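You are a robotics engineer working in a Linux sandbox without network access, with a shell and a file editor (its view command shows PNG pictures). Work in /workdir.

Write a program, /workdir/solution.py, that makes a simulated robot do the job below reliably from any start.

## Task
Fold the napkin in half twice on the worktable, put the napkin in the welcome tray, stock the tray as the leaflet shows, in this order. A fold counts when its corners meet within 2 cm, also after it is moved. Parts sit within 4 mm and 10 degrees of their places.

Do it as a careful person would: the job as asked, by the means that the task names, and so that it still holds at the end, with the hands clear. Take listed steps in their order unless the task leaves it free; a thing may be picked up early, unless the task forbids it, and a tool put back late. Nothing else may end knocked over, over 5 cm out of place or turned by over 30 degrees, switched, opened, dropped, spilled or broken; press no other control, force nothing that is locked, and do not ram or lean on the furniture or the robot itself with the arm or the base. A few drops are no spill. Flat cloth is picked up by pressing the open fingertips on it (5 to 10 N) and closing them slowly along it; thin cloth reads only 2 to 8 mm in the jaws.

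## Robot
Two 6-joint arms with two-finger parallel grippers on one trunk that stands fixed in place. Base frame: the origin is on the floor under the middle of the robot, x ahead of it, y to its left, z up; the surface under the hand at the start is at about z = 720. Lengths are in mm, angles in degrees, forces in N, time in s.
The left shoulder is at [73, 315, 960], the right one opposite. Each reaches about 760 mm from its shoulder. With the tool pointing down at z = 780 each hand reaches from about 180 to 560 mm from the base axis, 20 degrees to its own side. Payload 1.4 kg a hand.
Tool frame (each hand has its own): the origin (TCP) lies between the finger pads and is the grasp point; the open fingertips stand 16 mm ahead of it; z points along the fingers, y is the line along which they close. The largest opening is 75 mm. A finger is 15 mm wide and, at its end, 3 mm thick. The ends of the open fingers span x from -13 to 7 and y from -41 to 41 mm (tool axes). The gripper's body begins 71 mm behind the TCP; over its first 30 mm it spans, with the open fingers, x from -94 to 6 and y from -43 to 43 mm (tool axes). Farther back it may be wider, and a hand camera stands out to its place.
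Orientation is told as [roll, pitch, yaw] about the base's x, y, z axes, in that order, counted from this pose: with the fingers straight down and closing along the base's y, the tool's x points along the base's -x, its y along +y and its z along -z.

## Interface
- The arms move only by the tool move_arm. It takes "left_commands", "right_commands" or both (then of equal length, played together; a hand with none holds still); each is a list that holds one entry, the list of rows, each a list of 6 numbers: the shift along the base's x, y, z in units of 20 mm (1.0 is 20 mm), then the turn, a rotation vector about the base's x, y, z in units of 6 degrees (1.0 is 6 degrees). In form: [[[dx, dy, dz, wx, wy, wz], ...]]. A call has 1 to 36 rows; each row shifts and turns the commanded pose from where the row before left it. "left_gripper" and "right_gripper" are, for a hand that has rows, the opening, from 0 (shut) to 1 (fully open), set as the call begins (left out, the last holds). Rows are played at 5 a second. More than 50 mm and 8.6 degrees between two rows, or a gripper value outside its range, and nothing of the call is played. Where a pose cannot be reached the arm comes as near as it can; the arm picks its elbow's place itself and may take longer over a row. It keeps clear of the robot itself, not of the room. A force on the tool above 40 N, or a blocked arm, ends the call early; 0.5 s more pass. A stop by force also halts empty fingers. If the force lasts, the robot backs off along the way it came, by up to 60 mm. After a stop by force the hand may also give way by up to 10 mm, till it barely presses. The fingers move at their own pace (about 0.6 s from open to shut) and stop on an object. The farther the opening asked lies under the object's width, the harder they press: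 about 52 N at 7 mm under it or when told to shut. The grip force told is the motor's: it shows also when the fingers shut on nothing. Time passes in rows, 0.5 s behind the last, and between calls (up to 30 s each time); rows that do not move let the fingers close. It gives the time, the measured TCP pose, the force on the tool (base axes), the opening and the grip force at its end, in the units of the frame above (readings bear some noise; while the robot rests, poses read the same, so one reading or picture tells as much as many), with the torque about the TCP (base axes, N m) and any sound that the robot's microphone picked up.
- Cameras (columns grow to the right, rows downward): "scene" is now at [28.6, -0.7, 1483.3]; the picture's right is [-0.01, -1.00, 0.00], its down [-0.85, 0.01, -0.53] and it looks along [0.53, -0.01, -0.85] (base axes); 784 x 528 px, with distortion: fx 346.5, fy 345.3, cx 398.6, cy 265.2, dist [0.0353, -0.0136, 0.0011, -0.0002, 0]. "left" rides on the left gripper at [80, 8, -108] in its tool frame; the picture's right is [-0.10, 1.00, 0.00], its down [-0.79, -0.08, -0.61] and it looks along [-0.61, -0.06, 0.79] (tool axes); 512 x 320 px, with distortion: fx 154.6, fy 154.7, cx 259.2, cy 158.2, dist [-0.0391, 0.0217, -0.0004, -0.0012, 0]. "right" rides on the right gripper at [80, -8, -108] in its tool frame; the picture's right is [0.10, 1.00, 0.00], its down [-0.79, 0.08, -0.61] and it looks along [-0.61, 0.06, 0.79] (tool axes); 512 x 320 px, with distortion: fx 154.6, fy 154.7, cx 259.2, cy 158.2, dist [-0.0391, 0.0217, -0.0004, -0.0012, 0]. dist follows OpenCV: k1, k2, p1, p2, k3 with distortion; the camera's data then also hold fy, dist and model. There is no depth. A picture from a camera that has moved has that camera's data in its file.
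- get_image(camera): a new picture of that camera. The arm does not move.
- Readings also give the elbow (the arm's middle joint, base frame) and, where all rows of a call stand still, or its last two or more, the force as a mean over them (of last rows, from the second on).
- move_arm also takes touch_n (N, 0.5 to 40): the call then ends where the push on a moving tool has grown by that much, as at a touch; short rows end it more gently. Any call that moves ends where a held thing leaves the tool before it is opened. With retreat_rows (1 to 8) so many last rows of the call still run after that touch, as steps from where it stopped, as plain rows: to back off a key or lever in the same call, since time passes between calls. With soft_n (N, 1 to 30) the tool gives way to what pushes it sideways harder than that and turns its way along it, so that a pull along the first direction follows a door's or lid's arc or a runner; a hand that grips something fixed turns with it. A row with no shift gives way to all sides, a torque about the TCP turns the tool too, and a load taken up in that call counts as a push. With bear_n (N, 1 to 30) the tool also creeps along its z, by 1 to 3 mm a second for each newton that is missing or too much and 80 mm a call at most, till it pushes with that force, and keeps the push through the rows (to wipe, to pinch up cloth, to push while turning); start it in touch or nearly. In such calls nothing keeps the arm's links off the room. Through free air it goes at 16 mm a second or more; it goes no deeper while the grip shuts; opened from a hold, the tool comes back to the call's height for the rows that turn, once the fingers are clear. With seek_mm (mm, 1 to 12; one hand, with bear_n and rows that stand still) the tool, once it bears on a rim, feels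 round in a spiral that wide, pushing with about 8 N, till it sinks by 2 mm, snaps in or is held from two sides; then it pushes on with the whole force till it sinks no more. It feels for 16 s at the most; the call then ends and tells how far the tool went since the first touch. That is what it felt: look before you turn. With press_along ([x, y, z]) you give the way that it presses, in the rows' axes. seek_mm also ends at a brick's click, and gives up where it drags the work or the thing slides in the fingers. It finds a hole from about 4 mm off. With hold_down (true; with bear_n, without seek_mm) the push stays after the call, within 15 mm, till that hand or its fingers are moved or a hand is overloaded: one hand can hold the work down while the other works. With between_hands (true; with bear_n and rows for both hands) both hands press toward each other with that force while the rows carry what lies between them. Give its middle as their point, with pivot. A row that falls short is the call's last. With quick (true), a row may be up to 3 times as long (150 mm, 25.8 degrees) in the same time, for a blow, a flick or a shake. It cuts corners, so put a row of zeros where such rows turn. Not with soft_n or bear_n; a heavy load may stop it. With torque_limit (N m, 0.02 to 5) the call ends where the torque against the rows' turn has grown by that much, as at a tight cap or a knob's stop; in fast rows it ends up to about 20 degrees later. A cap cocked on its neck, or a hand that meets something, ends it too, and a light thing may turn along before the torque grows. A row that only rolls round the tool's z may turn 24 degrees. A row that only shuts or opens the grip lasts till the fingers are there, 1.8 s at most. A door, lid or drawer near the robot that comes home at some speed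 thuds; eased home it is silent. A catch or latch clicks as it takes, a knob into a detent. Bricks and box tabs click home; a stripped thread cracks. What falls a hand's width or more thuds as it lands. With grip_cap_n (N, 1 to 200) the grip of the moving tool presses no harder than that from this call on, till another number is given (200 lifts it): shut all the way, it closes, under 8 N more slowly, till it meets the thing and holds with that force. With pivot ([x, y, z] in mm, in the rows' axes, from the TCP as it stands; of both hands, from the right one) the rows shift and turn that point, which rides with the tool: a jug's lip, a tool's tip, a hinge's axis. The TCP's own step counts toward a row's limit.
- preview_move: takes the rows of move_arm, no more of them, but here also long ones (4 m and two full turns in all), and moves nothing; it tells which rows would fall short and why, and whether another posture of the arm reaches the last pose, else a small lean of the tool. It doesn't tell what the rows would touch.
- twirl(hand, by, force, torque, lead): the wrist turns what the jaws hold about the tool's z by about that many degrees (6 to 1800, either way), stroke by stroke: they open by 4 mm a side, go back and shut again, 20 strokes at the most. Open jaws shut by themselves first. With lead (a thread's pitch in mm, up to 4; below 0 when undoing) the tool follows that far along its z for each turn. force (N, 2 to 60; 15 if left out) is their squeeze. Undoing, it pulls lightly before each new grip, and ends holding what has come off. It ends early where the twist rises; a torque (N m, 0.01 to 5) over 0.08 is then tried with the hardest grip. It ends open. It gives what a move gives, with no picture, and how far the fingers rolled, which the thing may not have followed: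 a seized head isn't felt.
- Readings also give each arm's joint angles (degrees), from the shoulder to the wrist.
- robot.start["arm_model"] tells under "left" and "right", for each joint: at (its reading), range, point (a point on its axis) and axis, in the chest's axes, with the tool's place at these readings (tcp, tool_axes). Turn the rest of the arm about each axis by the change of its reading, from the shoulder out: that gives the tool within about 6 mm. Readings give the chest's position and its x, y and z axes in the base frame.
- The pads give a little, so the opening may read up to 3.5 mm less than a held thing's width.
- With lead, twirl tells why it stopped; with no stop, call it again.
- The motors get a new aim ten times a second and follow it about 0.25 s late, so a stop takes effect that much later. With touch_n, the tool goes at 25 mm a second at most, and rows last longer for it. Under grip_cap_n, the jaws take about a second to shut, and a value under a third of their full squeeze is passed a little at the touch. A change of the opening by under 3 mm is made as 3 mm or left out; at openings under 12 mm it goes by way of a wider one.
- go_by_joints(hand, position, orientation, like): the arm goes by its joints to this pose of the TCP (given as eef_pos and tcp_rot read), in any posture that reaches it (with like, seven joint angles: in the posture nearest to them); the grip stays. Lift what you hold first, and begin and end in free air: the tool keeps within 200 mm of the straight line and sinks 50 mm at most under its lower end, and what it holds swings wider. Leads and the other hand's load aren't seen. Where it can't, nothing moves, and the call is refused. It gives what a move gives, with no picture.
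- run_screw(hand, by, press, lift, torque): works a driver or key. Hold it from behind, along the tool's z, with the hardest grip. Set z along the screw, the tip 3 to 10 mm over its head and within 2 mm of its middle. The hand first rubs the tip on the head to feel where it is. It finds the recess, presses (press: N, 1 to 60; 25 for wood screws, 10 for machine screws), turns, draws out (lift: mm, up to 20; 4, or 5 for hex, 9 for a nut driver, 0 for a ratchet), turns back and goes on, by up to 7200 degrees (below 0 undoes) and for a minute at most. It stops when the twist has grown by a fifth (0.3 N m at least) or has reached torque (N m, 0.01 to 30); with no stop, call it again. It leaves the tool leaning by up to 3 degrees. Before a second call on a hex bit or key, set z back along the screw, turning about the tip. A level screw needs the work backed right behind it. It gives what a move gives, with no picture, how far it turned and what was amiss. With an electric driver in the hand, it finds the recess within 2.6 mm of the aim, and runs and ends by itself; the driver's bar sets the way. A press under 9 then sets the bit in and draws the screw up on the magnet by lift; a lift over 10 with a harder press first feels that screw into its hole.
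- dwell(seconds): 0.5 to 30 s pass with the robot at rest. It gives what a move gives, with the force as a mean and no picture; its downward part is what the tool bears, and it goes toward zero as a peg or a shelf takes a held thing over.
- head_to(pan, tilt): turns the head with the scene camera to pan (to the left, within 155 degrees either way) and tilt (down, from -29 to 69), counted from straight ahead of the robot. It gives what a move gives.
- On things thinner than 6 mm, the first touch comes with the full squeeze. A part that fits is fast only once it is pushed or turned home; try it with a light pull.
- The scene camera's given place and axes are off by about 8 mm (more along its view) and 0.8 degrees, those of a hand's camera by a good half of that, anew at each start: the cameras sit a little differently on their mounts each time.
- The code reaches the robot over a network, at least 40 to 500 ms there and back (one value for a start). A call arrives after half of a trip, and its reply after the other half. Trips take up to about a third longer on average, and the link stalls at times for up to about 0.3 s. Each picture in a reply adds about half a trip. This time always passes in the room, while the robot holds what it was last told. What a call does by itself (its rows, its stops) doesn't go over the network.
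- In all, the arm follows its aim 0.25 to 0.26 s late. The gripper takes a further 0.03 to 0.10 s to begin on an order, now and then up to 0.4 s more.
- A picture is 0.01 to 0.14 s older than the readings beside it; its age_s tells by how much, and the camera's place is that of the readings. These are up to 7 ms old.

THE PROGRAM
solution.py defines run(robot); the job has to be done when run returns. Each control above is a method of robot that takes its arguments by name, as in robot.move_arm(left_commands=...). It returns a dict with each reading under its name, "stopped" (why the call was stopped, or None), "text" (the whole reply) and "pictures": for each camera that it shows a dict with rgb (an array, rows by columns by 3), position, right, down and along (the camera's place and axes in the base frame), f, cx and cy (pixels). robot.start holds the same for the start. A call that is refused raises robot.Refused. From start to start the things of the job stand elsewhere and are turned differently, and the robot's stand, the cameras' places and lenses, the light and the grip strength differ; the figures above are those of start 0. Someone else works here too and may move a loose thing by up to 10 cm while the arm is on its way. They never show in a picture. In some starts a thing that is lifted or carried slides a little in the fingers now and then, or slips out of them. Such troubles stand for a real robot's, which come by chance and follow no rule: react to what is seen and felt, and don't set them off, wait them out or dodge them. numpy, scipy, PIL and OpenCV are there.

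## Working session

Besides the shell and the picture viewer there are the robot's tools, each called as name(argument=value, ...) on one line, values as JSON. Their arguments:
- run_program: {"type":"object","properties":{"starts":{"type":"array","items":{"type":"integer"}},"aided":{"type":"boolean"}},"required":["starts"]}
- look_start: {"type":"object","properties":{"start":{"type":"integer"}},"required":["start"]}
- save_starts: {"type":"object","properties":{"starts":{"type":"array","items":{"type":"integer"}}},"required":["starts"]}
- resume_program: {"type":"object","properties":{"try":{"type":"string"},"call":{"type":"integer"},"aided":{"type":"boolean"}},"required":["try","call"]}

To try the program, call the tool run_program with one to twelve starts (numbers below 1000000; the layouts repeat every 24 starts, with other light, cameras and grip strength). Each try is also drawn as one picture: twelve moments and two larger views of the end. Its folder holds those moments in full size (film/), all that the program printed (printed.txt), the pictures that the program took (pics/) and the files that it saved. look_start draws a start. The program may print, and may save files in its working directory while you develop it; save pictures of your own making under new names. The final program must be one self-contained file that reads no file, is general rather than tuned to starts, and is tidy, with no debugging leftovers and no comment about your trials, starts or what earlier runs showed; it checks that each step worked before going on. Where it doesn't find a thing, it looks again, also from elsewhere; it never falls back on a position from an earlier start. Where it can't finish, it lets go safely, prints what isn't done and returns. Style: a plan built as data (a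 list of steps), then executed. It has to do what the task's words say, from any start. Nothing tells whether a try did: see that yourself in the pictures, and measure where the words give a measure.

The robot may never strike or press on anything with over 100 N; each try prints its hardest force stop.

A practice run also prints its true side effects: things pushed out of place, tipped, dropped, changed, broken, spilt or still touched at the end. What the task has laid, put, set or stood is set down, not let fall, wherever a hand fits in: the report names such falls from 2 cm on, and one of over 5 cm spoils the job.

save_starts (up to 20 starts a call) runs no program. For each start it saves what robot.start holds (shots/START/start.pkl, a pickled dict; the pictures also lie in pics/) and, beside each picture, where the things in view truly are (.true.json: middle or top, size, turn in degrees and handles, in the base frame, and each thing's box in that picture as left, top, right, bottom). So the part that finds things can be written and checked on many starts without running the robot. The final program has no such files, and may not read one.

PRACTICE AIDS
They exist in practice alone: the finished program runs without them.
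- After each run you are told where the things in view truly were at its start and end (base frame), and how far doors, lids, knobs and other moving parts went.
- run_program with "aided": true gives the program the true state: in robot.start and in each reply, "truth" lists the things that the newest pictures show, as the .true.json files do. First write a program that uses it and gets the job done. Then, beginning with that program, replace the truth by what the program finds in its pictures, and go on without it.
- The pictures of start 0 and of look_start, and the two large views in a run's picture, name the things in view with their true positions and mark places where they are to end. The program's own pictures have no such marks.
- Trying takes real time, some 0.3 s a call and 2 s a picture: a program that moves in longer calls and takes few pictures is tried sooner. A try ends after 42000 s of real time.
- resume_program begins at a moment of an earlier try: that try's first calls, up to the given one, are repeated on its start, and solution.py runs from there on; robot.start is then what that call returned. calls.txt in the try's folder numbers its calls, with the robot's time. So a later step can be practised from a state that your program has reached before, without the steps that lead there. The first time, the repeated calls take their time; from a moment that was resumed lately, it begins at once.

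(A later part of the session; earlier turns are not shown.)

```bash
cd /workdir/dev; cat src/m_napkin.py
```

```text
# ---------------------------------------------------------------- handling the napkin

HALF = NAPKIN / 2
DRAG_HEIGHT = 14.0
SWIVEL_PRESS = 10.0
TRAY_SHIFT = 36.0
MOST_HANDLINGS = 110


@dataclass
class Pinch:
    """Where the fingertips meet the cloth, and the hand's yaw, opening and lean there.

    An `exact` pinch lies on a border between two stripes, by which the hand's picture guides it.
    """
    point: np.ndarray
    yaw: float
    opening: float = 50.0
    lean: float = 0.0
    cost: float = 0.0
    press: float = 8.0
    squeeze: float = 60.0
    exact: bool = False
    slide: np.ndarray = None

    @property
    def pose(self):
        return by_nib(self.point, tool(self.yaw, self.lean))


@dataclass
class Lay:
    """A planned lift of the napkin through the stops of `rise`, and its way down through the points of `slope`.

    A stop gives, for each hand, the point of its nib and its orientation. `across` points from the right hand to the left.
    """
    pinches: dict
    rise: list
    across: np.ndarray
    widest: float
    slope: list
    rolls: tuple = (0,) * 12

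    def stop(self, middle, span, roll=0.0):
        return {arm: (middle + arm.side * span / 2 * self.across, turn(np.radians(roll) * Y) @ R) for arm, (_, R) in self.rise[-1].items()}

    def descent(self, span):
        return [self.stop(point, span, roll) for point, roll in zip(self.slope, self.rolls)]


class ClothWork(Worker):
    """Pinching, hanging and laying cloth."""

    grips = failures = ()
    handlings = 0

    def see_cloth(self):
        self.observe()
        self.lane = self.find_lane()
        self.kept_free = [patch_of_table(self.lane, X, 2 * NAPKIN, NAPKIN + 120)]
        return first([self.cloth], 'the napkin is not seen')

    def taken(self):
        """Points along the outlines of all that stands on the table."""
        return np.vstack([footprint(solid) for solid in self.things(self.tray) + [self.tray.hull]])

    def from_lane(self, part):
        return min(patch_of_table(self.lane - 10 * X, X, NAPKIN + 70, NAPKIN).distance(footprint(solid)).min() for solid in part.solids())

    def find_lane(self):
        """The middle of the place between the tray and the board on which the open napkin is worked."""
        outlines = [footprint(solid) for solid in (self.tray.hull, *self.board.solids())]

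        def merit(middle):
            tray, board = (patch_of_table(middle, X, NAPKIN + 40, NAPKIN).distance(outline).min() for outline in outlines)
            return min(tray - 8, board + 4, 40) - abs(middle[1]) / 8

        return max((np.array([max(self.table.low[0] + 168, 420), y, TABLE_Z]) for y in range(-220, 221, 4)), key=merit)

    def pinch_options(self, arm, wish, spread, leans):
        """Pinches like the wished one that an arm can make with both fingertips on the table, each with the arm's shape."""
        options, out = [], bearing(wish.point - arm.chain.base)
        for change, flip in itertools.product(range(-spread, spread + 1, 10), (0, 180)):
            yaw, last = out + wrap(wish.yaw + change + flip - out), None
            for lean in sorted(leans, key=abs) if abs(yaw - out) < (90 if spread > 20 else 130) else []:
                if spread > 20 and last is not None and lean < last + 15:
                    continue
                cost = (change / (5 + spread / 4)) ** 2 + (lean / 35) ** 2 + (lean / 36) ** 6 + (abs(yaw - out) / 100) ** 4
                pinch = replace(wish, yaw=yaw, lean=lean, cost=cost)
                if self.can_press(arm, pinch) and self.can_rise(arm, pinch.pose):
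                    last = lean
                    options.append((pinch, arm.shape(arm.joints(pinch.pose), wish.opening)))
        return options

    def can_press(self, arm, pinch):
        if pinch.slide is not None and not self.can_press(arm, replace(pinch, point=pinch.point + pinch.slide, slide=None)):
            return False
        q = arm.joints(pinch.pose, margin=9)
        if q is None or arm.joints(shifted(pinch.pose, -8 * Z), margin=7) is None:
            return False
        shape = arm.shape(q, pinch.opening)
        return clearance(shape, self.solids(self.board)) > 7 and clearance(shape, self.board.solids()) > 2

    def can_rise(self, arm, pose):
        try:
            return all(self.leaned(arm, nib_of(pose) + by * Z, pose[1], 7.0) for by in (70, 170))
        except Trouble:
            return False

    def choose_pinches(self, wishes, spread, leans=range(-25, 41, 5)):
        """The best pinches like the wished ones that the hands can make together."""
        if sum(arm.side * wish.point[1] for arm, wish in wishes.items()) < -40 and len(wishes) > 1:
            return None
        options = [self.pinch_options(arm, wish, spread, leans) for arm, wish in wishes.items()]
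        best, least = None, np.inf
        for choice in sorted(itertools.product(*options), key=lambda c: sum(pinch.cost for pinch, _ in c)):
            pinches, shapes = zip(*choice)
            cost = sum(pinch.cost for pinch in pinches)
            if cost > least:
                break
            gap = gap_between(*shapes) if len(shapes) > 1 else np.inf
            cost += 0.2 * max(ARM_GAP + 12 - gap, 0)
            if gap > ARM_GAP and cost < least:
                best, least = dict(zip(wishes, pinches)), cost
        return best

    def holding(self, stop, margins=(11.0,)):
        """Poses for a stop, leaned as reach and room need it."""
        for margin, gap, least in itertools.product(margins, (ARM_GAP + 10, ARM_GAP), (-30, 10, 20, 30, 40)):
            try:
                poses = {arm: self.leaned(arm, point, R, margin, least, margin, 4.0) for arm, (point, R) in stop.items()}
            except Trouble:
                continue
            if self.gap(poses, 5) > gap - 11 + margin:
                return poses
        raise Trouble('the hands cannot hold the napkin there')

    def clear_between(self, start, end):
        """Whether the arms have room on the straight way between two sets of poses."""
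        for t in (0.5, 0.25, 0.75):
            poses = {arm: blend(start[arm], end[arm], t) for arm in start}
            joints = {arm: arm.joints(pose, margin=5) for arm, pose in poses.items()}
            if any(q is None or self.room(arm, q, 4.0) < 5 for arm, q in joints.items()) or self.gap(poses, 5) < ARM_GAP - 6:
                return False
        return True

    def carry(self, stops, **options):
        poses = [self.holding(stop, (11.0, 7.0, 3.0)) for stop in stops]
        self.body.move({arm: [p[arm] for p in poses] for arm in stops[0]}, **options)

    def approach(self, pinches):
        """Brings open fingertips to just above the cloth. Returns the poses in which they will touch it."""
        self.travel({arm: self.raised(arm, pinch.pose, 70) for arm, pinch in pinches.items()},
                    {arm: pinch.opening for arm, pinch in pinches.items()})
        for arm in pinches:
            self.look(arm)
        poses = {arm: self.leaned(arm, pinch.point, pinch.pose[1], 6.0) for arm, pinch in pinches.items()}
        self.hover(poses)
        return poses

    def hover(self, poses, move=True):
        over = {arm: shifted(pose, 12 * Z) for arm, pose in poses.items()}
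        if move:
            self.body.move({arm: [pose] for arm, pose in over.items()}, pace=18)
        self.body.settle(over, within=1.2, rounds=3, degrees=1.0)

    def off_border(self, arm, pinch):
        """How far beyond the border of an exact pinch the middle of the fingertips is, along their closing line."""
        across, tips = heading(pinch.yaw + 90), arm.pose[0] + arm.pose[1] @ TIP_APEXES.mean(0)
        phase = stripe_phase(self.glance(arm), arm.own_pixels(), at_height(tips, min(tips[2], TABLE_Z + 2)), across)
        return wrap(phase - math.copysign(CHECK / 4, self.cloth.phase(pinch.point, across)), CHECK)

    def press(self, pinches):
        """Presses open fingertips on the cloth, anew where they miss an exact pinch. Returns their poses."""
        poses = self.approach(pinches)

        def correct(arm, hovered, miss):
            across = heading(pinches[arm].yaw + 90)
            poses[arm] = shifted(poses[arm], ((hovered - poses[arm][0]) @ across - miss) * across)

        for arm in [arm for arm, pinch in pinches.items() if pinch.exact]:
            miss = self.off_border(arm, pinches[arm])
            HOOK('miss', 'hover', arm, pinches[arm], miss)
            correct(arm, arm.pose[0], miss)
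            self.hover({arm: poses[arm]}, abs(miss) > 4)
        arms = list(pinches)
        for allowed in (1.2, 1.5, 1.8, 2.4, np.inf):
            hovered = {arm: arm.pose[0] for arm in arms}
            self.body.move({arm: [shifted(poses[arm], -2 * Z)] for arm in arms}, pace=8, rest=3, pressing=True,
                           push={arm: -pinches[arm].press * (Z + 0.6 * flat(poses[arm][1][:, 2])) for arm in arms})
            misses = {arm: self.off_border(arm, pinches[arm]) for arm in arms if pinches[arm].exact}
            for arm, miss in misses.items():
                HOOK('miss', 'press', arm, pinches[arm], miss)
            arms = [arm for arm, miss in misses.items() if abs(miss) > allowed]
            if not arms:
                break
            for arm in arms:
                correct(arm, hovered[arm], misses[arm])
            self.body.move({arm: [shifted(arm.pose, 12 * Z)] for arm in arms}, pace=8)
            self.hover({arm: poses[arm] for arm in arms})
        return poses

    def pinch(self, pinches, lift=25.0):
        """Presses open fingertips on the cloth, shuts them and lifts. A light press takes the upper layer, a firm one all."""
        poses, like = self.press(pinches), next(iter(pinches.values()))
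        HOOK('pressed', poses)
        for _ in range(2):
            if not self.body.grip({arm: 0 for arm in poses}, rows=int(4 + max(arm.opening for arm in poses) / 6), grip_cap_n=like.squeeze)['stopped']:
                break
        HOOK('shut')
        self.body.move({arm: [self.raised(arm, pose, lift)] for arm, pose in poses.items()}, pace=15)
        HOOK('lifted')
        self.check_held(poses)

    @staticmethod
    def holds_cloth(arm):
        return 0.3 < arm.opening < 24 and arm.squeeze > 1

    def check_held(self, arms):
        if not all(map(self.holds_cloth, arms)):
            raise Trouble('the napkin is not in the fingers')

    def let_go(self, arms, opening=30):
        if arms:
            self.grips = [nib_of(arm.pose) for arm in arms]
            self.body.grip({arm: max(opening, arm.opening) for arm in arms}, rows=3)
            self.lift_off(arms)

    def lift_off(self, arms):
        self.body.move({arm: [self.raised(arm, arm.pose, 35), self.raised(arm, shifted(arm.pose, 25 * arm.side * Y), 70)]
                        for arm in arms}, pace=20, rest=0)

    def stretch(self, lay):
        """Moves the hands apart till the cloth between them is taut. Returns how far apart they are."""
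        def span():
            return (nib_of(self.left.pose) - nib_of(self.right.pose)) @ lay.across

        top = np.mean([point for point, _ in lay.rise[-1].values()], axis=0)
        while span() < lay.widest - 6:
            before, step = span(), min(lay.widest / 8, lay.widest - span())
            self.carry([lay.stop(top, before + step)], pace=10, pressing=True)
            self.check_held(self.arms)
            if span() < before + 0.5 * step:
                break
        return span()

    def plan_lay(self, pinches, slope, across, widest=0.0, follow=None, rolls=(0,) * 12):
        """How to lift the napkin and draw it down a slope, with the hands abreast along `across`.

        The hands turn by the share `follow` of the cloth's turn; without it they turn as suits their reach.
        """
        middle = np.mean([pinch.point for pinch in pinches.values()], axis=0)
        top = at_height((middle + slope[0]) / 2, slope[0][2])
        line = sum(arm.side * (pinch.point - middle) for arm, pinch in pinches.items())
        spin = wrap(bearing(across) - bearing(line)) if widest else 0.0
        span = widest and np.clip(0.95 * norm(line), min(160, widest - 8), widest - 8)
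        for share in (follow,) if follow else (1.0, 0.6, 0.2):
            rise = [{} for _ in range(4)]
            for arm, pinch in pinches.items():
                yaw, lean = pinch.yaw + share * spin, pinch.lean
                if not follow:
                    yaw, lean = -arm.side * share * np.clip(-arm.side * (pinch.yaw + spin), -35, 110), 0
                for stop, t, up in zip(rise, (0.1, 0.4, 0.7, 1), (0.45, 0.75, 0.9, 1)):
                    aside = arm.side * (norm(line) + t * (span - norm(line))) / 2 * heading(bearing(line) + t * spin)
                    stop[arm] = (middle + (top - middle) * [t, t, up] + aside,
                                 tool(pinch.yaw + t * (yaw - pinch.yaw), pinch.lean + t * (lean - pinch.lean)))
            lay = Lay(pinches, rise, heading(bearing(line) + spin), widest, slope, rolls)
            try:
                for stop in [stop for apart in {span, widest} for stop in lay.descent(apart)[::-1] + [lay.stop(top, apart)]] + rise:
                    self.holding(stop)
                if all(self.clear_between(a, b) for a, b in itertools.pairwise(map(self.holding, lay.descent(span)))):
                    return lay
            except Trouble:
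                continue
        return None

    def lay(self, lay):
        """Takes hold of the napkin, hangs it and lays it down again."""
        HOOK('plan', lay.pinches)
        arms = list(lay.pinches)
        self.handlings += 1
        try:
            self.pinch(lay.pinches)
            self.carry(lay.rise, pace=28)
            self.check_held(arms)
            span = self.stretch(lay) - lay.widest / 80 if lay.widest else 0
            self.carry(lay.descent(span)[:1], pace=22, rest=3, loaded=True)
            self.check_held(arms)
            HOOK('hang')
            self.carry(lay.descent(span)[1:], pace=18, loaded=True)
            HOOK('down')
            self.failures = ()
        except Trouble:
            self.failures += (lay.pinches,)
            self.sink([arm for arm in arms if self.holds_cloth(arm)])
            raise
        finally:
            self.let_go([arm for arm in arms if arm.opening < 20 or nib_of(arm.pose)[2] < TABLE_Z + 40])

    def sink(self, arms):
        """Takes hands that still hold cloth down to the middle of the lane, if they can get there."""
        with contextlib.suppress(Trouble):
            if arms and max(nib_of(arm.pose)[2] for arm in arms) > TABLE_Z + 45:
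                middle = np.mean([nib_of(arm.pose) for arm in arms], axis=0)
                self.carry([{arm: (at_height(self.lane + nib_of(arm.pose) - middle, z), arm.pose[1]) for arm in arms}
                            for z in (middle[2], TABLE_Z + 20)], pace=25, loaded=True)


class NapkinWork(ClothWork, PartWork):
    """Spreading and folding the napkin."""

    layers = 1
    home = None
    open_corner = removals = 0
< truncated lines 315-524 >
...in)
        finally:
            self.body.grip({arm: 30}, rows=3)
            self.body.move({arm: [self.raised(arm, arm.pose, 50)]}, pace=12)

    def shift_tray(self):
        """Draws the tray a little way, where that is needed."""
        self.home, goal = self.tray, self.tray.centre + self.tray_shift()
        for _ in range(3):
            if norm(goal - self.tray.centre) > 15:
                with contextlib.suppress(Trouble):
                    self.draw_tray(goal)
                self.observe()

    def return_tray(self):
        """Draws the tray back, if it has gone far from where it stood."""
        for _ in range(6):
            self.observe()
            off, spin = self.tray.centre - self.home.centre, wrap(self.home.yaw - self.tray.yaw)
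            if norm(off) + 70 * abs(math.radians(spin)) < 46 and abs(spin) < 20:
                return
            with contextlib.suppress(Trouble):
                self.draw_tray(self.home.centre + 10 * unit(off), np.clip(spin, -15, 15))
        raise Trouble('the tray does not get back to its place')

    def in_order(self, cloth):
        """The napkin's corners, counter-clockwise, with the side that was last held between the second and the third."""
        corners = cloth.corners()
        k = np.linalg.norm((corners + np.roll(corners, -1, axis=0)) / 2 - np.mean(self.grips or corners[:1], axis=0), axis=1).argmin()
        return np.roll(corners, 1 - k, axis=0)

    def measures(self):
        """The lengths of the napkin's sides and the bluntness of its corners, in order."""
        corners = self.in_order(self.cloth)
        return (np.linalg.norm(np.roll(corners, -1, axis=0) - corners, axis=1),
                np.linalg.norm(corners[:, None] - self.cloth.outline, axis=-1).min(1))

    def lies_open(self):
        if len(self.grips) < 2 or self.cloth.area < (0.94 - self.leeway / 200) * NAPKIN ** 2:
            return False
        (a, b, c, d), (sides, blunt) = self.in_order(self.cloth), self.measures()
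        return abs(unit(b - a + c - d)[0]) > 0.85 and np.abs(sides - NAPKIN).max() < 13 + self.leeway and max(blunt) < 10 + self.leeway

    def is_strip(self):
        """Whether the napkin is folded in half with its corners together: else one layer would stand out."""
        sides, blunt = self.measures()
        return (np.abs(sides - [145, 288, 145, 291]) < np.add([9, 13, 9, 13], self.leeway)).all() and max(blunt[[0, 3]]) < 14 + self.leeway

    def is_packet(self):
        """Whether the napkin is folded twice with its corners together."""
        sides, blunt = self.measures()
        return (np.abs(sides - [151, 142, 151, 147]) < 8.5 + self.leeway).all() and blunt[self.open_corner] < 12 + self.leeway

    def lies_in_tray(self):
        inside = np.abs((self.cloth.outline - self.tray.bed) @ self.tray.axes)[:, :2] < BED_LONG / 2 + 3
        return inside.all() and (np.abs(self.cloth.sides() - 150) < 19 + self.leeway).all()

    def over_edge(self, end, hanging, dip):
        """The way for hanging cloth down in front of the table and then over the edge, which strokes it flat."""
        near = self.table.low[0]
        x = max(near - 55, 204)
        return [np.array([x, end[1], TABLE_Z + z]) for x, z in
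                ((x, hanging + 45), (x, hanging - dip), (near + 25, 0.6 * (hanging - dip)), (end[0] - 40, 16), (end[0], 6))]

    def dips(self):
        """How far hanging cloth may be let down in front of the table."""
        return (60, -15) if self.table.low[0] > 245 else (-15,)

    def abreast(self, wishes, leans):
        return self.choose_pinches(dict(zip(self.arms, sorted(wishes, key=lambda wish: -wish.point[1]))), 0, leans)

    def tracks(self, wide, long):
        """Middles of free tracks from the table's near edge: roomy ones near the robot's middle first."""
        x, found, taken = self.table.low[0] + long / 2 + 8, [], self.taken()
        for spare, y in itertools.product((60, 30, 10, -10, -25), sorted(range(-220, 221, 5), key=abs)):
            if all(abs(y - other) >= 15 for other in found) and patch_of_table(np.array([x, y, TABLE_Z]), X, long, wide + spare).distance(taken).min() > 0:
                found.append(y)
        return found

    def folds(self, pinches, wide, ahead):
        """Lays that take cloth by its middle line, so that its halves hang side by side."""
        for dip, y, far in itertools.product(self.dips(), self.tracks(wide, ahead), (ahead, 175)) if pinches else ():
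            way = self.over_edge(np.array([self.table.low[0] + far, y, TABLE_Z]), HALF - 10, dip)
            widest = norm(pinches[self.left].point - pinches[self.right].point) + 10
            for rolls in ((0, 0, 0, 20, 20), (30, 35, 30, 20, 20)):
                yield self.plan_lay(pinches, way, Y, widest, 1.0, rolls)

    def swivels(self, middle, closed):
        """Ways for both hands to turn the strip under their fingertips, so that one end points at the robot."""
        choices, taken = [], self.taken()
        for angle, way, x, y in itertools.product((60, 75, 90), (1, -1), range(165, 211, 15), range(-140, 141, 20)):
            place, spin = np.array([self.table.low[0] + x, y, TABLE_Z]), wrap(way * angle - bearing(closed))
            choices.append((norm(place - middle) + 3 * (90 - angle) + 0.5 * abs(spin) + 0.5 * abs(y) + x, place, spin, way))
        for spare, (_, place, spin, way) in itertools.product((12, -10, -30), sorted(choices, key=lambda choice: choice[0])):
            stops = [(middle + t * (place - middle), bearing(closed) + t * spin) for t in np.linspace(0, 1, 7)]
            stops[-1] = place, stops[-1][1] + 5 * np.sign(spin)
            if all(patch_of_table(point, heading(yaw), HALF + spare, NAPKIN + spare).distance(taken).min() > 0 for point, yaw in stops[:1:-1]):
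                across = HALF / 2 * heading(bearing(closed) + spin)
                if self.abreast(self.across_strip(place + across, place - across), range(20, 46, 5)):
                    yield self.presses(stops)

    def presses(self, stops):
        """The hands' ways for moving the strip through stops of its middle and its heading."""
        def ways(arm):
            points = [point + arm.side * (95 + 0.5 * k) * heading(yaw + 90) for k, (point, yaw) in enumerate(stops)]
            start = bearing(points[3] - arm.chain.base) - stops[3][1]
            for change, lean in itertools.product((0, -20 * arm.side), (0, 10, 20, 30, 40)):
                way = [Pinch(point, start + change + yaw, 20, lean) for point, (_, yaw) in zip(points, stops)]
                if all(self.can_press(arm, pinch) for pinch in way[::-1]):
                    yield way, [arm.shape(arm.joints(pinch.pose), 20) for pinch in way]

        for choice in sorted(itertools.product(*map(ways, self.arms)), key=lambda choice: sum(way[0].lean for way, _ in choice)):
            both, shapes = zip(*choice)
            if min(map(gap_between, *shapes)) > ARM_GAP:
                return dict(zip(self.arms, both))
        return None

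    def swivel(self):
        cloth, (a, b, c, d) = self.cloth, self.in_order(self.cloth)
        ways = self.planned(functools.partial(self.swivels, cloth.middle, np.cross(unit(c - b + d - a), Z)), 'there is no room to turn the napkin')
        self.handlings += 1
        HOOK('plan', {arm: way[0] for arm, way in ways.items()})
        poses = self.approach({arm: way[0] for arm, way in ways.items()})
        self.body.move({arm: [pose] for arm, pose in poses.items()}, pace=8, rest=3, push=dict.fromkeys(ways, -SWIVEL_PRESS * Z), pressing=True)
        self.body.move({arm: [pinch.pose for pinch in way[1:]] for arm, way in ways.items()}, pace=14, bear=-SWIVEL_PRESS * Z)
        self.let_go(self.arms, 20)
        way = ways[self.left]
        self.grips = [np.mean(self.grips, axis=0) + turn(np.radians(way[-1].yaw - way[0].yaw) * Z) @ ((b + c) / 2 - cloth.middle)]

    def fold_once(self):
        a, b, c, d = self.in_order(self.cloth)
        ends = self.cloth.on_border([a + HALF * unit(b - a), d + HALF * unit(c - d)], unit(b - a + c - d))
        HOOK('ends', ends)
        along = unit(ends[1] - ends[0])
        wishes = [Pinch(end + 17 * way, bearing(along), 44, exact=True) for end, way in zip(ends, (along, -along))]
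        self.lay(self.planned(lambda: (lay for least in (10, 20, -25) for lay in self.folds(self.abreast(wishes, range(least, 41, 5)), NAPKIN, 235)),
                              'there is no room to fold the napkin'))
        self.layers = 2

    @staticmethod
    def across_strip(closed, free):
        """Pinches that raise both layers of the strip between a point of its closed edge and one of its hems."""
        across = unit(free - closed)
        return [Pinch(closed + 14 * across, bearing(across), 44, press=10, exact=True),
                Pinch(free - 16 * across, bearing(across), 72, press=20, exact=True)]

    def fold_again(self):
        a, b, c, d = self.in_order(self.cloth)
        closed, free = self.cloth.on_border([(b + c) / 2, (a + d) / 2], unit(c - b + d - a))
        HOOK('note', ('snap', [round(norm(p - q), 1) for p, q in zip((closed, free), [(b + c) / 2, (a + d) / 2])]))
        self.lay(self.planned(lambda: self.folds(self.abreast(self.across_strip(closed, free), range(20, 46, 5)), HALF, 210),
                              'there is no room to fold the napkin again'))
        self.layers, self.open_corner = 4, 3 if free[1] > closed[1] else 0

    def inside_corners(self, cloth, by):
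        """The point that lies so far inside the stack of the four corners."""
        corner = self.in_order(cloth)[self.open_corner]
        return corner + by * unit(cloth.middle - corner)

    def pat(self):
        """Presses the stack of corners flat."""
        point = self.inside_corners(self.cloth, 12)
        pinches = first((self.choose_pinches({arm: Pinch(point, 0, 8)}, 80) for arm in sorted(self.arms, key=lambda arm: -arm.side * point[1])),
                        'no hand reaches the corners')
        HOOK('plan', pinches)
        for arm, pose in self.approach({arm: replace(pinch, point=point + 15 * Z) for arm, pinch in pinches.items()}).items():
            self.body.move({arm: [shifted(pose, -12 * Z)]}, pace=6, rest=3, push={arm: -10 * Z}, pressing=True)
            self.body.call('dwell', seconds=2)
            self.body.move({arm: [self.raised(arm, pose, 45)]}, pace=12)

    def unfold_strip(self, cloth):
        """Takes the upper layer by its hem and draws the napkin out again."""
        a, b, c, d = self.in_order(cloth)
        inward = unit(b - a + c - d)
        for ends in sorted([(a, d), (d, a)], key=lambda ends: -ends[0][1]):
            along = unit(ends[1] - ends[0])
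            yield from self.drawn_out({arm: Pinch(end + 24 * way + 28 * inward, bearing(along), 36)
                                       for arm, end, way in zip(self.arms, ends, (along, -along))}, -np.sign(np.cross(along, inward)[2]), 20)

    def unfold_packet(self, cloth):
        """Takes the upper layer near its corners and hangs the napkin from there."""
        corners = self.in_order(cloth)
        stack, closed = corners[self.open_corner], corners[3 - self.open_corner]
        along = unit(closed - stack)
        inward = unit(corners[1] - corners[0] + corners[2] - corners[3])
        wishes = [Pinch(stack + 22 * along + 32 * inward, bearing(along), 36), Pinch(closed - 12 * along + 32 * inward, bearing(along), 44)]
        if self.tray.hull.distance(cloth.middle) > 60:
            yield from self.drawn_out(dict(zip(self.arms, sorted(wishes, key=lambda wish: -wish.point[1]))), 1, 20)
        for by, arm in itertools.product((46, 60, 75, 100), sorted(self.arms, key=lambda arm: -arm.side * cloth.middle[1])):
            point = self.inside_corners(cloth, by)
            yield from self.drawn_aslant(arm, Pinch(at_height(point, min(self.tray.floor(point), BED_Z) + 3), 0, 34))

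    def drag_way(self, pinch, middle, tray, way):
        """The stops that draw the folded napkin over the rim, so that it enters the tray along `way`."""
        start, end = pinch.point, tray.bed + 52 * way
        knee = tray.bed - min(190, 0.6 * norm(flat(tray.bed - start))) * way
        t = np.linspace(0, 1, 60)[:, None]
        curve = (1 - t) ** 3 * start + 3 * t * (1 - t) * knee + t ** 3 * end
        marks = np.r_[0, np.cumsum(np.linalg.norm(np.diff(curve, axis=0), axis=1))]
        stops, behind, yaw = [], middle, pinch.yaw
        for last, point in itertools.pairwise(resampled(curve, marks, np.linspace(0, marks[-1], int(marks[-1] / 30) + 2))):
            yaw += wrap(bearing(point - behind) - bearing(last - behind))
            behind = point - unit(flat(point - behind)) * 1.3 * norm(start - middle)
            stops.append((at_height(point, np.interp(tray.hull.distance(at_height(point, TABLE_Z)), [25, 90], [RIM_Z + 14, TABLE_Z + DRAG_HEIGHT])), yaw))
        return stops + [(at_height(end + 6 * way, BED_Z + 8), yaw)]

    def put_in_tray(self):
        """Takes the folded napkin by the middle of its last fold and draws it into the tray."""
        arm, cloth, tray, (a, b, c, d) = self.right, self.cloth, self.tray, self.in_order(self.cloth)
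        along = unit(c - b)
        inward = np.cross(Z, along)
        wish = Pinch((b + c) / 2 + 8 * inward, bearing(along), 48, press=12, squeeze=8)
        choices = []
        for (pinch, _), k in itertools.product(self.pinch_options(arm, wish, 10, range(0, 41, 5)), range(4)):
            way = heading(tray.yaw + 90 * k)
            veer = abs(wrap(bearing(way) - bearing(tray.bed - pinch.point)))
            if veer < 75:
                choices.append((pinch.cost + (veer / 40) ** 2 + (wrap(bearing(way) - bearing(-inward)) / 70) ** 2, pinch, way))
        for _, pinch, way in sorted(choices, key=lambda choice: choice[0]):
            stops = self.drag_way(pinch, cloth.middle, tray, way)
            for follow, roll in itertools.product((1.0, 0.7), (20, 0)):
                plan = [{arm: (point, turn(np.radians(roll) * max(0, (i + 4 - len(stops)) / 3) * np.cross(Z, way))
                               @ tool(pinch.yaw + follow * (yaw - pinch.yaw), pinch.lean * max(1 - i / 4, 0)))}
                        for i, (point, yaw) in enumerate(stops)]
                try:
                    for stop in plan:
                        self.holding(stop, (7.0,))
                except Trouble:
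                    continue
                HOOK('plan', {arm: pinch})
                HOOK('note', ('drag', round(bearing(way)), follow, roll, round(stops[-1][1] - pinch.yaw)))
                try:
                    self.pinch({arm: pinch}, DRAG_HEIGHT)
                    self.carry(plan[:len(plan) // 3], pace=14, loaded=True)
                    HOOK('hang')
                    self.carry(plan[len(plan) // 3:], pace=14, loaded=True)
                    HOOK('down')
                finally:
                    self.let_go([arm], 26)
                return
        raise Trouble('the tray is out of reach')
```

```bash
cd /workdir/dev; sed -n 313,526p src/m_napkin.py
```

```text
    home = None
    open_corner = removals = 0
    chance = np.random.default_rng(0)

    @property
    def leeway(self):
        """How much more the napkin's shape may be off once it has been handled very often."""
        return max(self.handlings - 20, 0) / 10

    def long_slope(self, end, way, length, inside=-45):
        """A slope that starts as far back as there is room, at least so far `inside` the table's near edge."""
        room = end[0] - max(self.table.low[0] + inside, 185) if way[0] > 0 else self.table.low[0] + 345 - end[0]
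        start = end - way * min(room / abs(way[0]), 1.4 * length)
        return [start + (length + 60) * Z, start + (length + 15) * Z, (start + end) / 2 + (length / 2 + 10) * Z, end + 5 * Z]

    def was_held(self, bend):
        return any(norm(flat(bend.point - grip)) < 80 for grip in self.grips)

    def drawn_out(self, wishes, side, spread=80):
        """Lays that draw the napkin out in its lane behind both hands: away from the robot (side 1) or toward it (-1)."""
        pinches = self.is_new(wishes) and self.choose_pinches(wishes, spread)
        ends = [self.lane + [side * (HALF - 8) + x, y, 0] for x, y in ((0, 0), (-12, 0), (0, 12), (0, -12), (-12, 20), (-12, -20), (25, 0))]
        for end in ends if pinches and side > 0 and self.dips()[0] > 0 else ():
            yield self.plan_lay(pinches, self.over_edge(end, NAPKIN - 14, 130), Y, NAPKIN - 8)
        for end in ends if pinches else ():
            yield self.plan_lay(pinches, self.long_slope(end, side * X, NAPKIN - 14), Y, NAPKIN - 8)

    def hem_pinches(self, bends, side):
        """Pairs of pinches at the ends of a hem with what they lose in merit: the one that is hard to reach may move along the hem."""
        wishes = {arm: Pinch(*bend.hold) for arm, bend in zip(self.arms, bends)}
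        yield 0, wishes
        far = max(self.arms, key=lambda arm: norm(wishes[arm].point - arm.chain.base))
        start, end = (bend.point for bend in (bends if far is self.left else bends[::-1]))
        inward = side * np.cross(Z, unit(bends[0].point - bends[1].point))
        for by in (60, 100):
            if norm(end - start) - by > 160:
                yield 20 + 0.8 * by, wishes | {far: Pinch(start + by * unit(end - start) + 16 * inward, bearing(inward), 44)}

    def two_hand_spreads(self, cloth, stale):
        """Lays that take the napkin by the ends of a hem and draw it out with that hem in front."""
        choices, share = [], cloth.area / NAPKIN ** 2
        best_spin = 90 * (stale % 4 == 2 and share > 0.8)
        weight = np.interp(share, [0.5, 0.8], [0.2, 1.2]) + best_spin / 45
        for merit, start, end in cloth.hems()[:8] if share > 0.3 else cloth.far_sides():
            if min(start.hold[0][0], end.hold[0][0]) > self.table.low[0] + 15:
                held = self.was_held(start) + self.was_held(end)
                merit += (share < 0.75) * self.chance.normal(0, 15 * min(stale, 4)) - (0, 15 * stale, 250)[held]
                for side, bends in ((1, (end, start)), (-1, (start, end))):
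                    spin = abs(wrap(90 * side - bearing(end.point - start.point)))
                    for loss, wishes in self.hem_pinches(bends, side) if spin < 130 else ():
                        choices.append((merit - loss - weight * abs(spin - best_spin) + 10 * side, side, wishes))
        for _, side, wishes in sorted(choices, key=lambda choice: -choice[0])[:30]:
            yield from self.drawn_out(wishes, side)

    def is_new(self, wishes):
        """Whether these pinches differ from those that have failed since the napkin last moved."""
        return not any(failed.keys() == wishes.keys() and all(norm(failed[arm].point - wish.point) < 12 for arm, wish in wishes.items())
                       for failed in self.failures)

    def drawn_aslant(self, arm, wish):
        """Lays that draw the napkin out behind one hand."""
        pinches = self.is_new({arm: wish}) and self.choose_pinches({arm: wish}, 80)
        for angle, far in ((40, 160), (25, 140), (0, 120)) if pinches else ():
            way = heading(angle * arm.side)
            yield self.plan_lay(pinches, self.long_slope(self.lane + far * way, way, 1.2 * NAPKIN, 70), Y)

    def one_hand_spreads(self, cloth):
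        """Lays that take the napkin by a sharp tip."""
        bends = [bend for bend in cloth.bends() if bend.hold[0][0] > self.table.low[0] + 15]
        for bend in sorted(bends, key=lambda bend: bend.angle - 60 * cloth.squareness(bend) + 150 * self.was_held(bend))[:4]:
            for arm in sorted(self.arms, key=lambda arm: -arm.side * bend.point[1]):
                yield from self.drawn_aslant(arm, Pinch(*bend.hold))

    def spreads(self, stale):
        """Lays that take folds out of the napkin. They differ as the count of `stale` ones, which did no good, rises."""
        cloth = self.cloth
        if self.layers == 2:
            yield from self.unfold_strip(cloth)
        if self.layers == 4:
            yield from self.unfold_packet(cloth)
        if stale % 6 == 5 and cloth.area < 0.7 * NAPKIN ** 2:
            yield from self.one_hand_spreads(cloth)
        yield from self.two_hand_spreads(cloth, stale)
        yield from self.one_hand_spreads(cloth)
        yield from self.unfold_packet(cloth)

    def pull(self, ends):
        """Presses inside two opposite corners and draws the napkin taut. Then each hand in turn presses its corner flat."""
        way, by = unit(ends[0] - ends[1]), max(math.sqrt(2) * NAPKIN - norm(ends[0] - ends[1]), 0) / 2 + 6
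        wishes = [Pinch(end - 30 * out, bearing(way), 10, slide=max(by, 20) * out) for end, out in zip(ends, (way, -way))]
        choices = filter(None, (self.choose_pinches(dict(zip(self.arms, order)), 80) for order in (wishes, wishes[::-1])))
        presses = first(sorted(choices, key=lambda two: sum(press.cost for press in two.values())), 'the corners are out of reach')
        HOOK('plan', presses)
        poses = self.approach(presses)

        def moved(arm, out, up):
            return self.leaned(arm, nib_of(arm.pose) + out * unit(presses[arm].slide) + up * Z, poses[arm][1], 3.0)

        self.body.move({arm: [shifted(pose, -Z)] for arm, pose in poses.items()}, pace=8, rest=3, push=dict.fromkeys(poses, -8 * Z), pressing=True)
        self.body.move({arm: [moved(arm, by + 5, 0)] for arm in poses}, pace=8, rest=2, bear=-8 * Z)
        HOOK('pulled')
        for arm in poses:
            self.body.move({arm: [moved(arm, 0, 10), moved(arm, 20, 5), moved(arm, 20, 0)]}, pace=8, rest=3, push={arm: -8 * Z}, loaded=True)
        HOOK('ironed')
        self.lift_off(self.arms)

    def smooth(self):
        """Draws the napkin taut along its diagonals in turn, if it shows four corners, and for as long as that spreads it."""
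        last, area = 0 * X, 0
        for count in range(4):
            cloth = self.see_cloth()
            if cloth.area < 0.74 * NAPKIN ** 2 or max(self.measures()[1]) > 22:
                return
            if count > 1 and (self.lies_open() or cloth.area < area + 1000):
                return
            ends = min(cloth.corners()[::2], cloth.corners()[1::2], key=lambda two: norm(two[0] - two[1]) + abs((two[0] - two[1]) @ last))
            self.pull(ends)
            last, area = unit(ends[0] - ends[1]), cloth.area

    def spread(self):
        """Hangs the napkin and lays it down till it lies open, at least once."""
        best = stale = 0
        self.see_cloth()
        while self.handlings < MOST_HANDLINGS:
            try:
                self.clear_lane()
                self.lay(self.planned(functools.partial(self.spreads, stale), 'the napkin offers no place to take it by'))
                self.layers = 1
                self.smooth()
            except Trouble as trouble:
                HOOK('trouble', trouble)
                self.handlings += 1
            area = self.see_cloth().area
            if self.lies_open():
                return
            best, stale = (area, 0) if area > best + 2000 else (0.98 * best, stale + 1)
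        raise Trouble('the napkin does not come to lie open')

    def put_aside(self, part):
        """Takes a part out of the napkin's way, if it has not failed too often."""
        self.removals += 1
        if self.removals < 16:
            with contextlib.suppress(Trouble):
                self.make(part, functools.partial(self.way_aside, part, np.array([self.table.low[0] + 110, self.lane[1] + 400, TABLE_Z])))
            self.see_cloth()

    def clear_lane(self):
        for _ in range(3):
            part = min(self.loose, key=self.from_lane)
            if self.from_lane(part) < 16:
                self.put_aside(part)

    def planned(self, plans, complaint):
        """The first of the plans. Parts near the lane are taken away where that makes one possible."""
        for _ in range(3):
            loose = self.loose
            nearest = sorted(loose, key=self.from_lane)
            for count in range(4):
                self.loose = nearest[count:]
                try:
                    plan = next(filter(None, plans()), None)
                finally:
                    self.loose = loose
                if plan:
                    break
            if not plan:
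                break
            if not count:
                return plan
            self.put_aside(nearest[count - 1])
        raise Trouble(complaint)

    def tray_shift(self):
        """How far to draw the tray: aside where the napkin lacks room beside it, and nearer where pockets are hard to reach."""
        (near, right), tray = self.table.low, footprint(self.tray.hull)
        seats = np.array([flat(Tray.seat(self.tray.rack, pocket)[0]) for pocket in range(len(POCKETS))])

        def merit(shift):
            moved = tray + shift
            width = footprint(self.board.solids()[0])[:, 1].min() - moved[moved[:, 0] < near + 350, 1].max(initial=-1e3)
            reach = np.linalg.norm(seats + shift - self.right.chain.base, axis=1).max()
            outside = np.maximum([near + 10, right + 10] - moved[:, :2].min(0), 0).sum()
            effort = 0.45 * min(norm(shift), TRAY_SHIFT) + (norm(shift) > TRAY_SHIFT + 1) * (10 + 0.2 * norm(shift))
            return min(width, 365) - max(reach - 560, 0) - outside - effort

        return max([0 * X] + [by * heading(angle) for by in (TRAY_SHIFT, 70, 100, 130) for angle in range(0, 360, 15)], key=merit)

    def draw_tray(self, goal, spin=0.0):
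        """Takes the tray by its rim and draws its middle to a point."""
        arm, tray, (w, h) = self.right, self.tray, TRAY_HALF
        shift, R = flat(goal - tray.centre), turn(np.radians(spin) * Z)

        def moved(pose):
            return tray.centre + shift + R @ (pose[0] - tray.centre), R @ pose[1]

        def cost(pinch):
            to_cloth = np.linalg.norm(self.cloth.outline - pinch.point, axis=1).min() if self.cloth else np.inf
            return pinch.cost + abs(np.cross(pinch.point - tray.centre, unit(shift))[2]) / 100 + max(35 - to_cloth, 0) / 5

        walls = [((x, RIM / 2 - h), 0) for x in (0, -60, 60)] + [((side * (w - RIM / 2), y), 90) for side in (1, -1) for y in (0, -65, -130)]
        pinch = first(sorted((pinch for place, yaw in walls
                              for pinch, _ in self.pinch_options(arm, Pinch(tray.at(*place, RIM_Z - 11), tray.yaw + yaw, 36), 0, range(0, 41, 10))
                              if arm.joints(moved(pinch.pose), margin=7) is not None), key=cost), 'the rim of the tray is out of reach')
        HOOK('note', ('shift', shift.round(), spin, pinch.point.round(), pinch.lean))
        try:
            self.approach({arm: replace(pinch, point=pinch.point + 10 * Z)})
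            self.body.move({arm: [pinch.pose]}, pace=8)
            self.body.grip({arm: 0}, rows=6, grip_cap_n=25)
            if abs(arm.opening - RIM) < 5:
                end = moved(arm.pose)
                self.body.move({arm: [end]}, pace=5, rest=2, bear=2 * unit(shift))
                self.tray = replace(tray, centre=tray.centre + shift + flat(arm.pose[0] - end[0]), yaw=tray.yaw + spin)
        finally:
            self.body.grip({arm: 30}, rows=3)
```

```bash
cd /workdir/dev; cat src/z_job.py; cat p_lab11.py
```

```text
# ---------------------------------------------------------------- the job


@dataclass
class Step:
    """A step of the job. `shape` tells whether the napkin looks as it should after it; if not, the napkin is begun anew."""
    text: str
    work: callable
    arguments: tuple = ()
    shape: callable = None


class Job(NapkinWork):
    """Carries out a plan."""

    def napkin_step(self, step, before):
        """Tells whether a step on the napkin worked. It is tried again while the napkin keeps the shape from the step before."""
        for _ in range(3):
            grips = self.grips
            try:
                step.work(self)
            except Trouble as trouble:
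                HOOK('trouble', trouble)
                self.grips = grips
                self.handlings += 1
                self.see_cloth()
                if before.shape and before.shape(self):
                    continue
                return False
            self.see_cloth()
            HOOK('did', step, step.shape(self))
            return step.shape(self)
        return False

    def carry_out(self, plan):
        """Does the steps in their order. `done` counts those that hold."""
        self.done = 0
        while self.done < len(plan):
            step = plan[self.done]
            if step.shape is None:
                step.work(self, *step.arguments)
            elif not self.napkin_step(step, plan[self.done - 1]):
                self.done = next(k for k, other in enumerate(plan) if other.shape)
                if self.handlings >= MOST_HANDLINGS:
                    raise Trouble('the corners of the napkin do not come together')
                continue
            self.done += 1

    def withdraw(self):
        """Lets go of what the hands hold, tidies up and takes the hands away."""
        for action in (*(functools.partial(self.rid_of, arm) for arm in self.arms), self.return_tray, self.park):
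                action()


# The leaflet's steps, with the pocket of each part.
LEAFLET = {'the flask': [(FLASK, 0)],
           'the jars': [(CRANBERRY, 1), (APRICOT, 2), (HONEY, 3)],
           'the heart and the bell': [(HEART, 6), (BELL, 5)],
           'the cups': [(CUP, 4), (CUP, 7)]}
PLAN = [Step('find the things on the table', Job.survey, [kind for items in LEAFLET.values() for kind, _ in items]),
        Step('make room beside the tray', Job.shift_tray),
        Step('spread the napkin', Job.spread, shape=Job.lies_open),
        Step('fold the napkin in half', Job.fold_once, shape=Job.is_strip),
        Step('turn the napkin', Job.swivel, shape=Job.is_strip),
        Step('fold the napkin in half again', Job.fold_again, shape=Job.is_packet),
        Step('flatten the corners of the napkin', Job.pat, shape=Job.is_packet),
        Step('put the napkin in the tray', Job.put_in_tray, shape=Job.lies_in_tray),
        *(Step(f'set {name} in the tray', Job.stock_all, items) for name, items in LEAFLET.items()),
        Step('check the parts in the tray', Job.check_stock),
        Step('leave the tray where it stood', Job.return_tray)]


def run(robot):
    job = Job(robot)
    try:
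        job.carry_out(PLAN)
    except Exception as trouble:
        HOOK('trouble', trouble)
        job.withdraw()
        print(f'Stopped: {trouble}. Not done:', '; '.join(step.text for step in PLAN[job.done:]))
    else:
        print('The napkin is folded twice and lies in the stocked tray.')


HOOK=lambda *a: None
import sys; sys.path.insert(0,'/workdir/dev')
from hl import *
LIMIT=3300
def late(): return time.time()-STATE['t0']>LIMIT
class Late(BaseException): pass
def heap_away(w):
    c=w.see_cloth(); A=w.right
    Q=w.choose_pinches({A:Pinch(c.middle,0,70,press=6)},80); w.pinch(Q,60)
    R=A.pose[1]; bed=w.tray.bed-25*w.tray.axes[:,1]
    w.carry([{A:(at_height(nib_of(A.pose),900),R)},{A:(at_height(bed,900),R)},{A:(at_height(bed,750),R)}],pace=30,loaded=True); w.let_go([A],70)
def parts(w):
    w.survey(*PLAN[0].arguments); w.shift_tray()
    try: heap_away(w)
    except Trouble as e: log('heap',e)
    for items in LEAFLET.values(): w.stock_all(*items)
    try: w.check_stock()
    except Trouble as e: log('FAIL check',e)
    w.return_tray(); log('PARTS DONE')
def napkin(w):
    plan=PLAN[:8]
    while True:
        w.carry_out(plan); log('NAPKIN DONE',nap_state()); w.handlings=0; plan=plan[-6:]
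        if time.time()-STATE['t0']>LIMIT-400: return
class Lab(Job):
    def observe(s):
        if late(): raise Late
        super().observe()
    def is_packet(s): log('STRICT',Job_is_packet(s),s.open_corner); return (np.abs(s.measures()[0]-147)<16).all()
    def fold_once(s):
        store(s,f"fold1_{STATE['n']}"); Job.fold_once(s)
    def fold_again(s):
        store(s,f"fold2_{STATE['n']}"); Job_fold_again(s)
    def stock(s,k,p):
        store(s,f'before{p}')
        try: super().stock(k,p)
        except Trouble as e: log('FAIL',k.name,e)
    def pat(s):
        Job_pat(s)
        for a in STATE['P']: keep(s.glance(a),'closeup',pose=a.pose,hand=a.own_pixels()); s.look(a)
Job_fold_again,Job_pat,Job_is_packet=Job.fold_again,Job.pat,Job.is_packet
for st in PLAN:
    if st.shape is Job.is_packet: st.shape=Lab.is_packet
    if st.work is Job.fold_again: st.work=Lab.fold_again
    if st.work is Job.fold_once: st.work=Lab.fold_once
    if st.work is Job.pat: st.work=Lab.pat
def stage_hooks(w,other):
    def hook(tag,*a):
        other(tag,*a)
        if tag=='pulled': w.body.picture('left'); log('  PULLED',nap_state())
        if tag in('shut','lifted','hang') and any(p.exact for p in STATE.get('P',{}).values()):
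            keep(w.body.picture('scene').placed(w.head.p,w.head.R),'stage',stage=tag,layers=w.layers,pinches=list(STATE['P'].values()),poses=[x.pose for x in STATE['P']],openings=[x.opening for x in STATE['P']])
            if tag=='lifted' and w.layers==2:
                for x in w.arms: keep(w.glance(x),'hstage',stage=tag,arm=x.name,pose=x.pose,hand=x.own_pixels())
            log('  STAGE',w.layers,tag,nap_state())
    return hook
def go(robot,mode):
    w=Lab(robot); part_hooks(w,stage_hooks(w,nap_hooks(w)))
    try: mode(w)
    except Late: log('LATE')
@guarded
def run(robot): go(robot,parts if startno()//24%2 else napkin)
```

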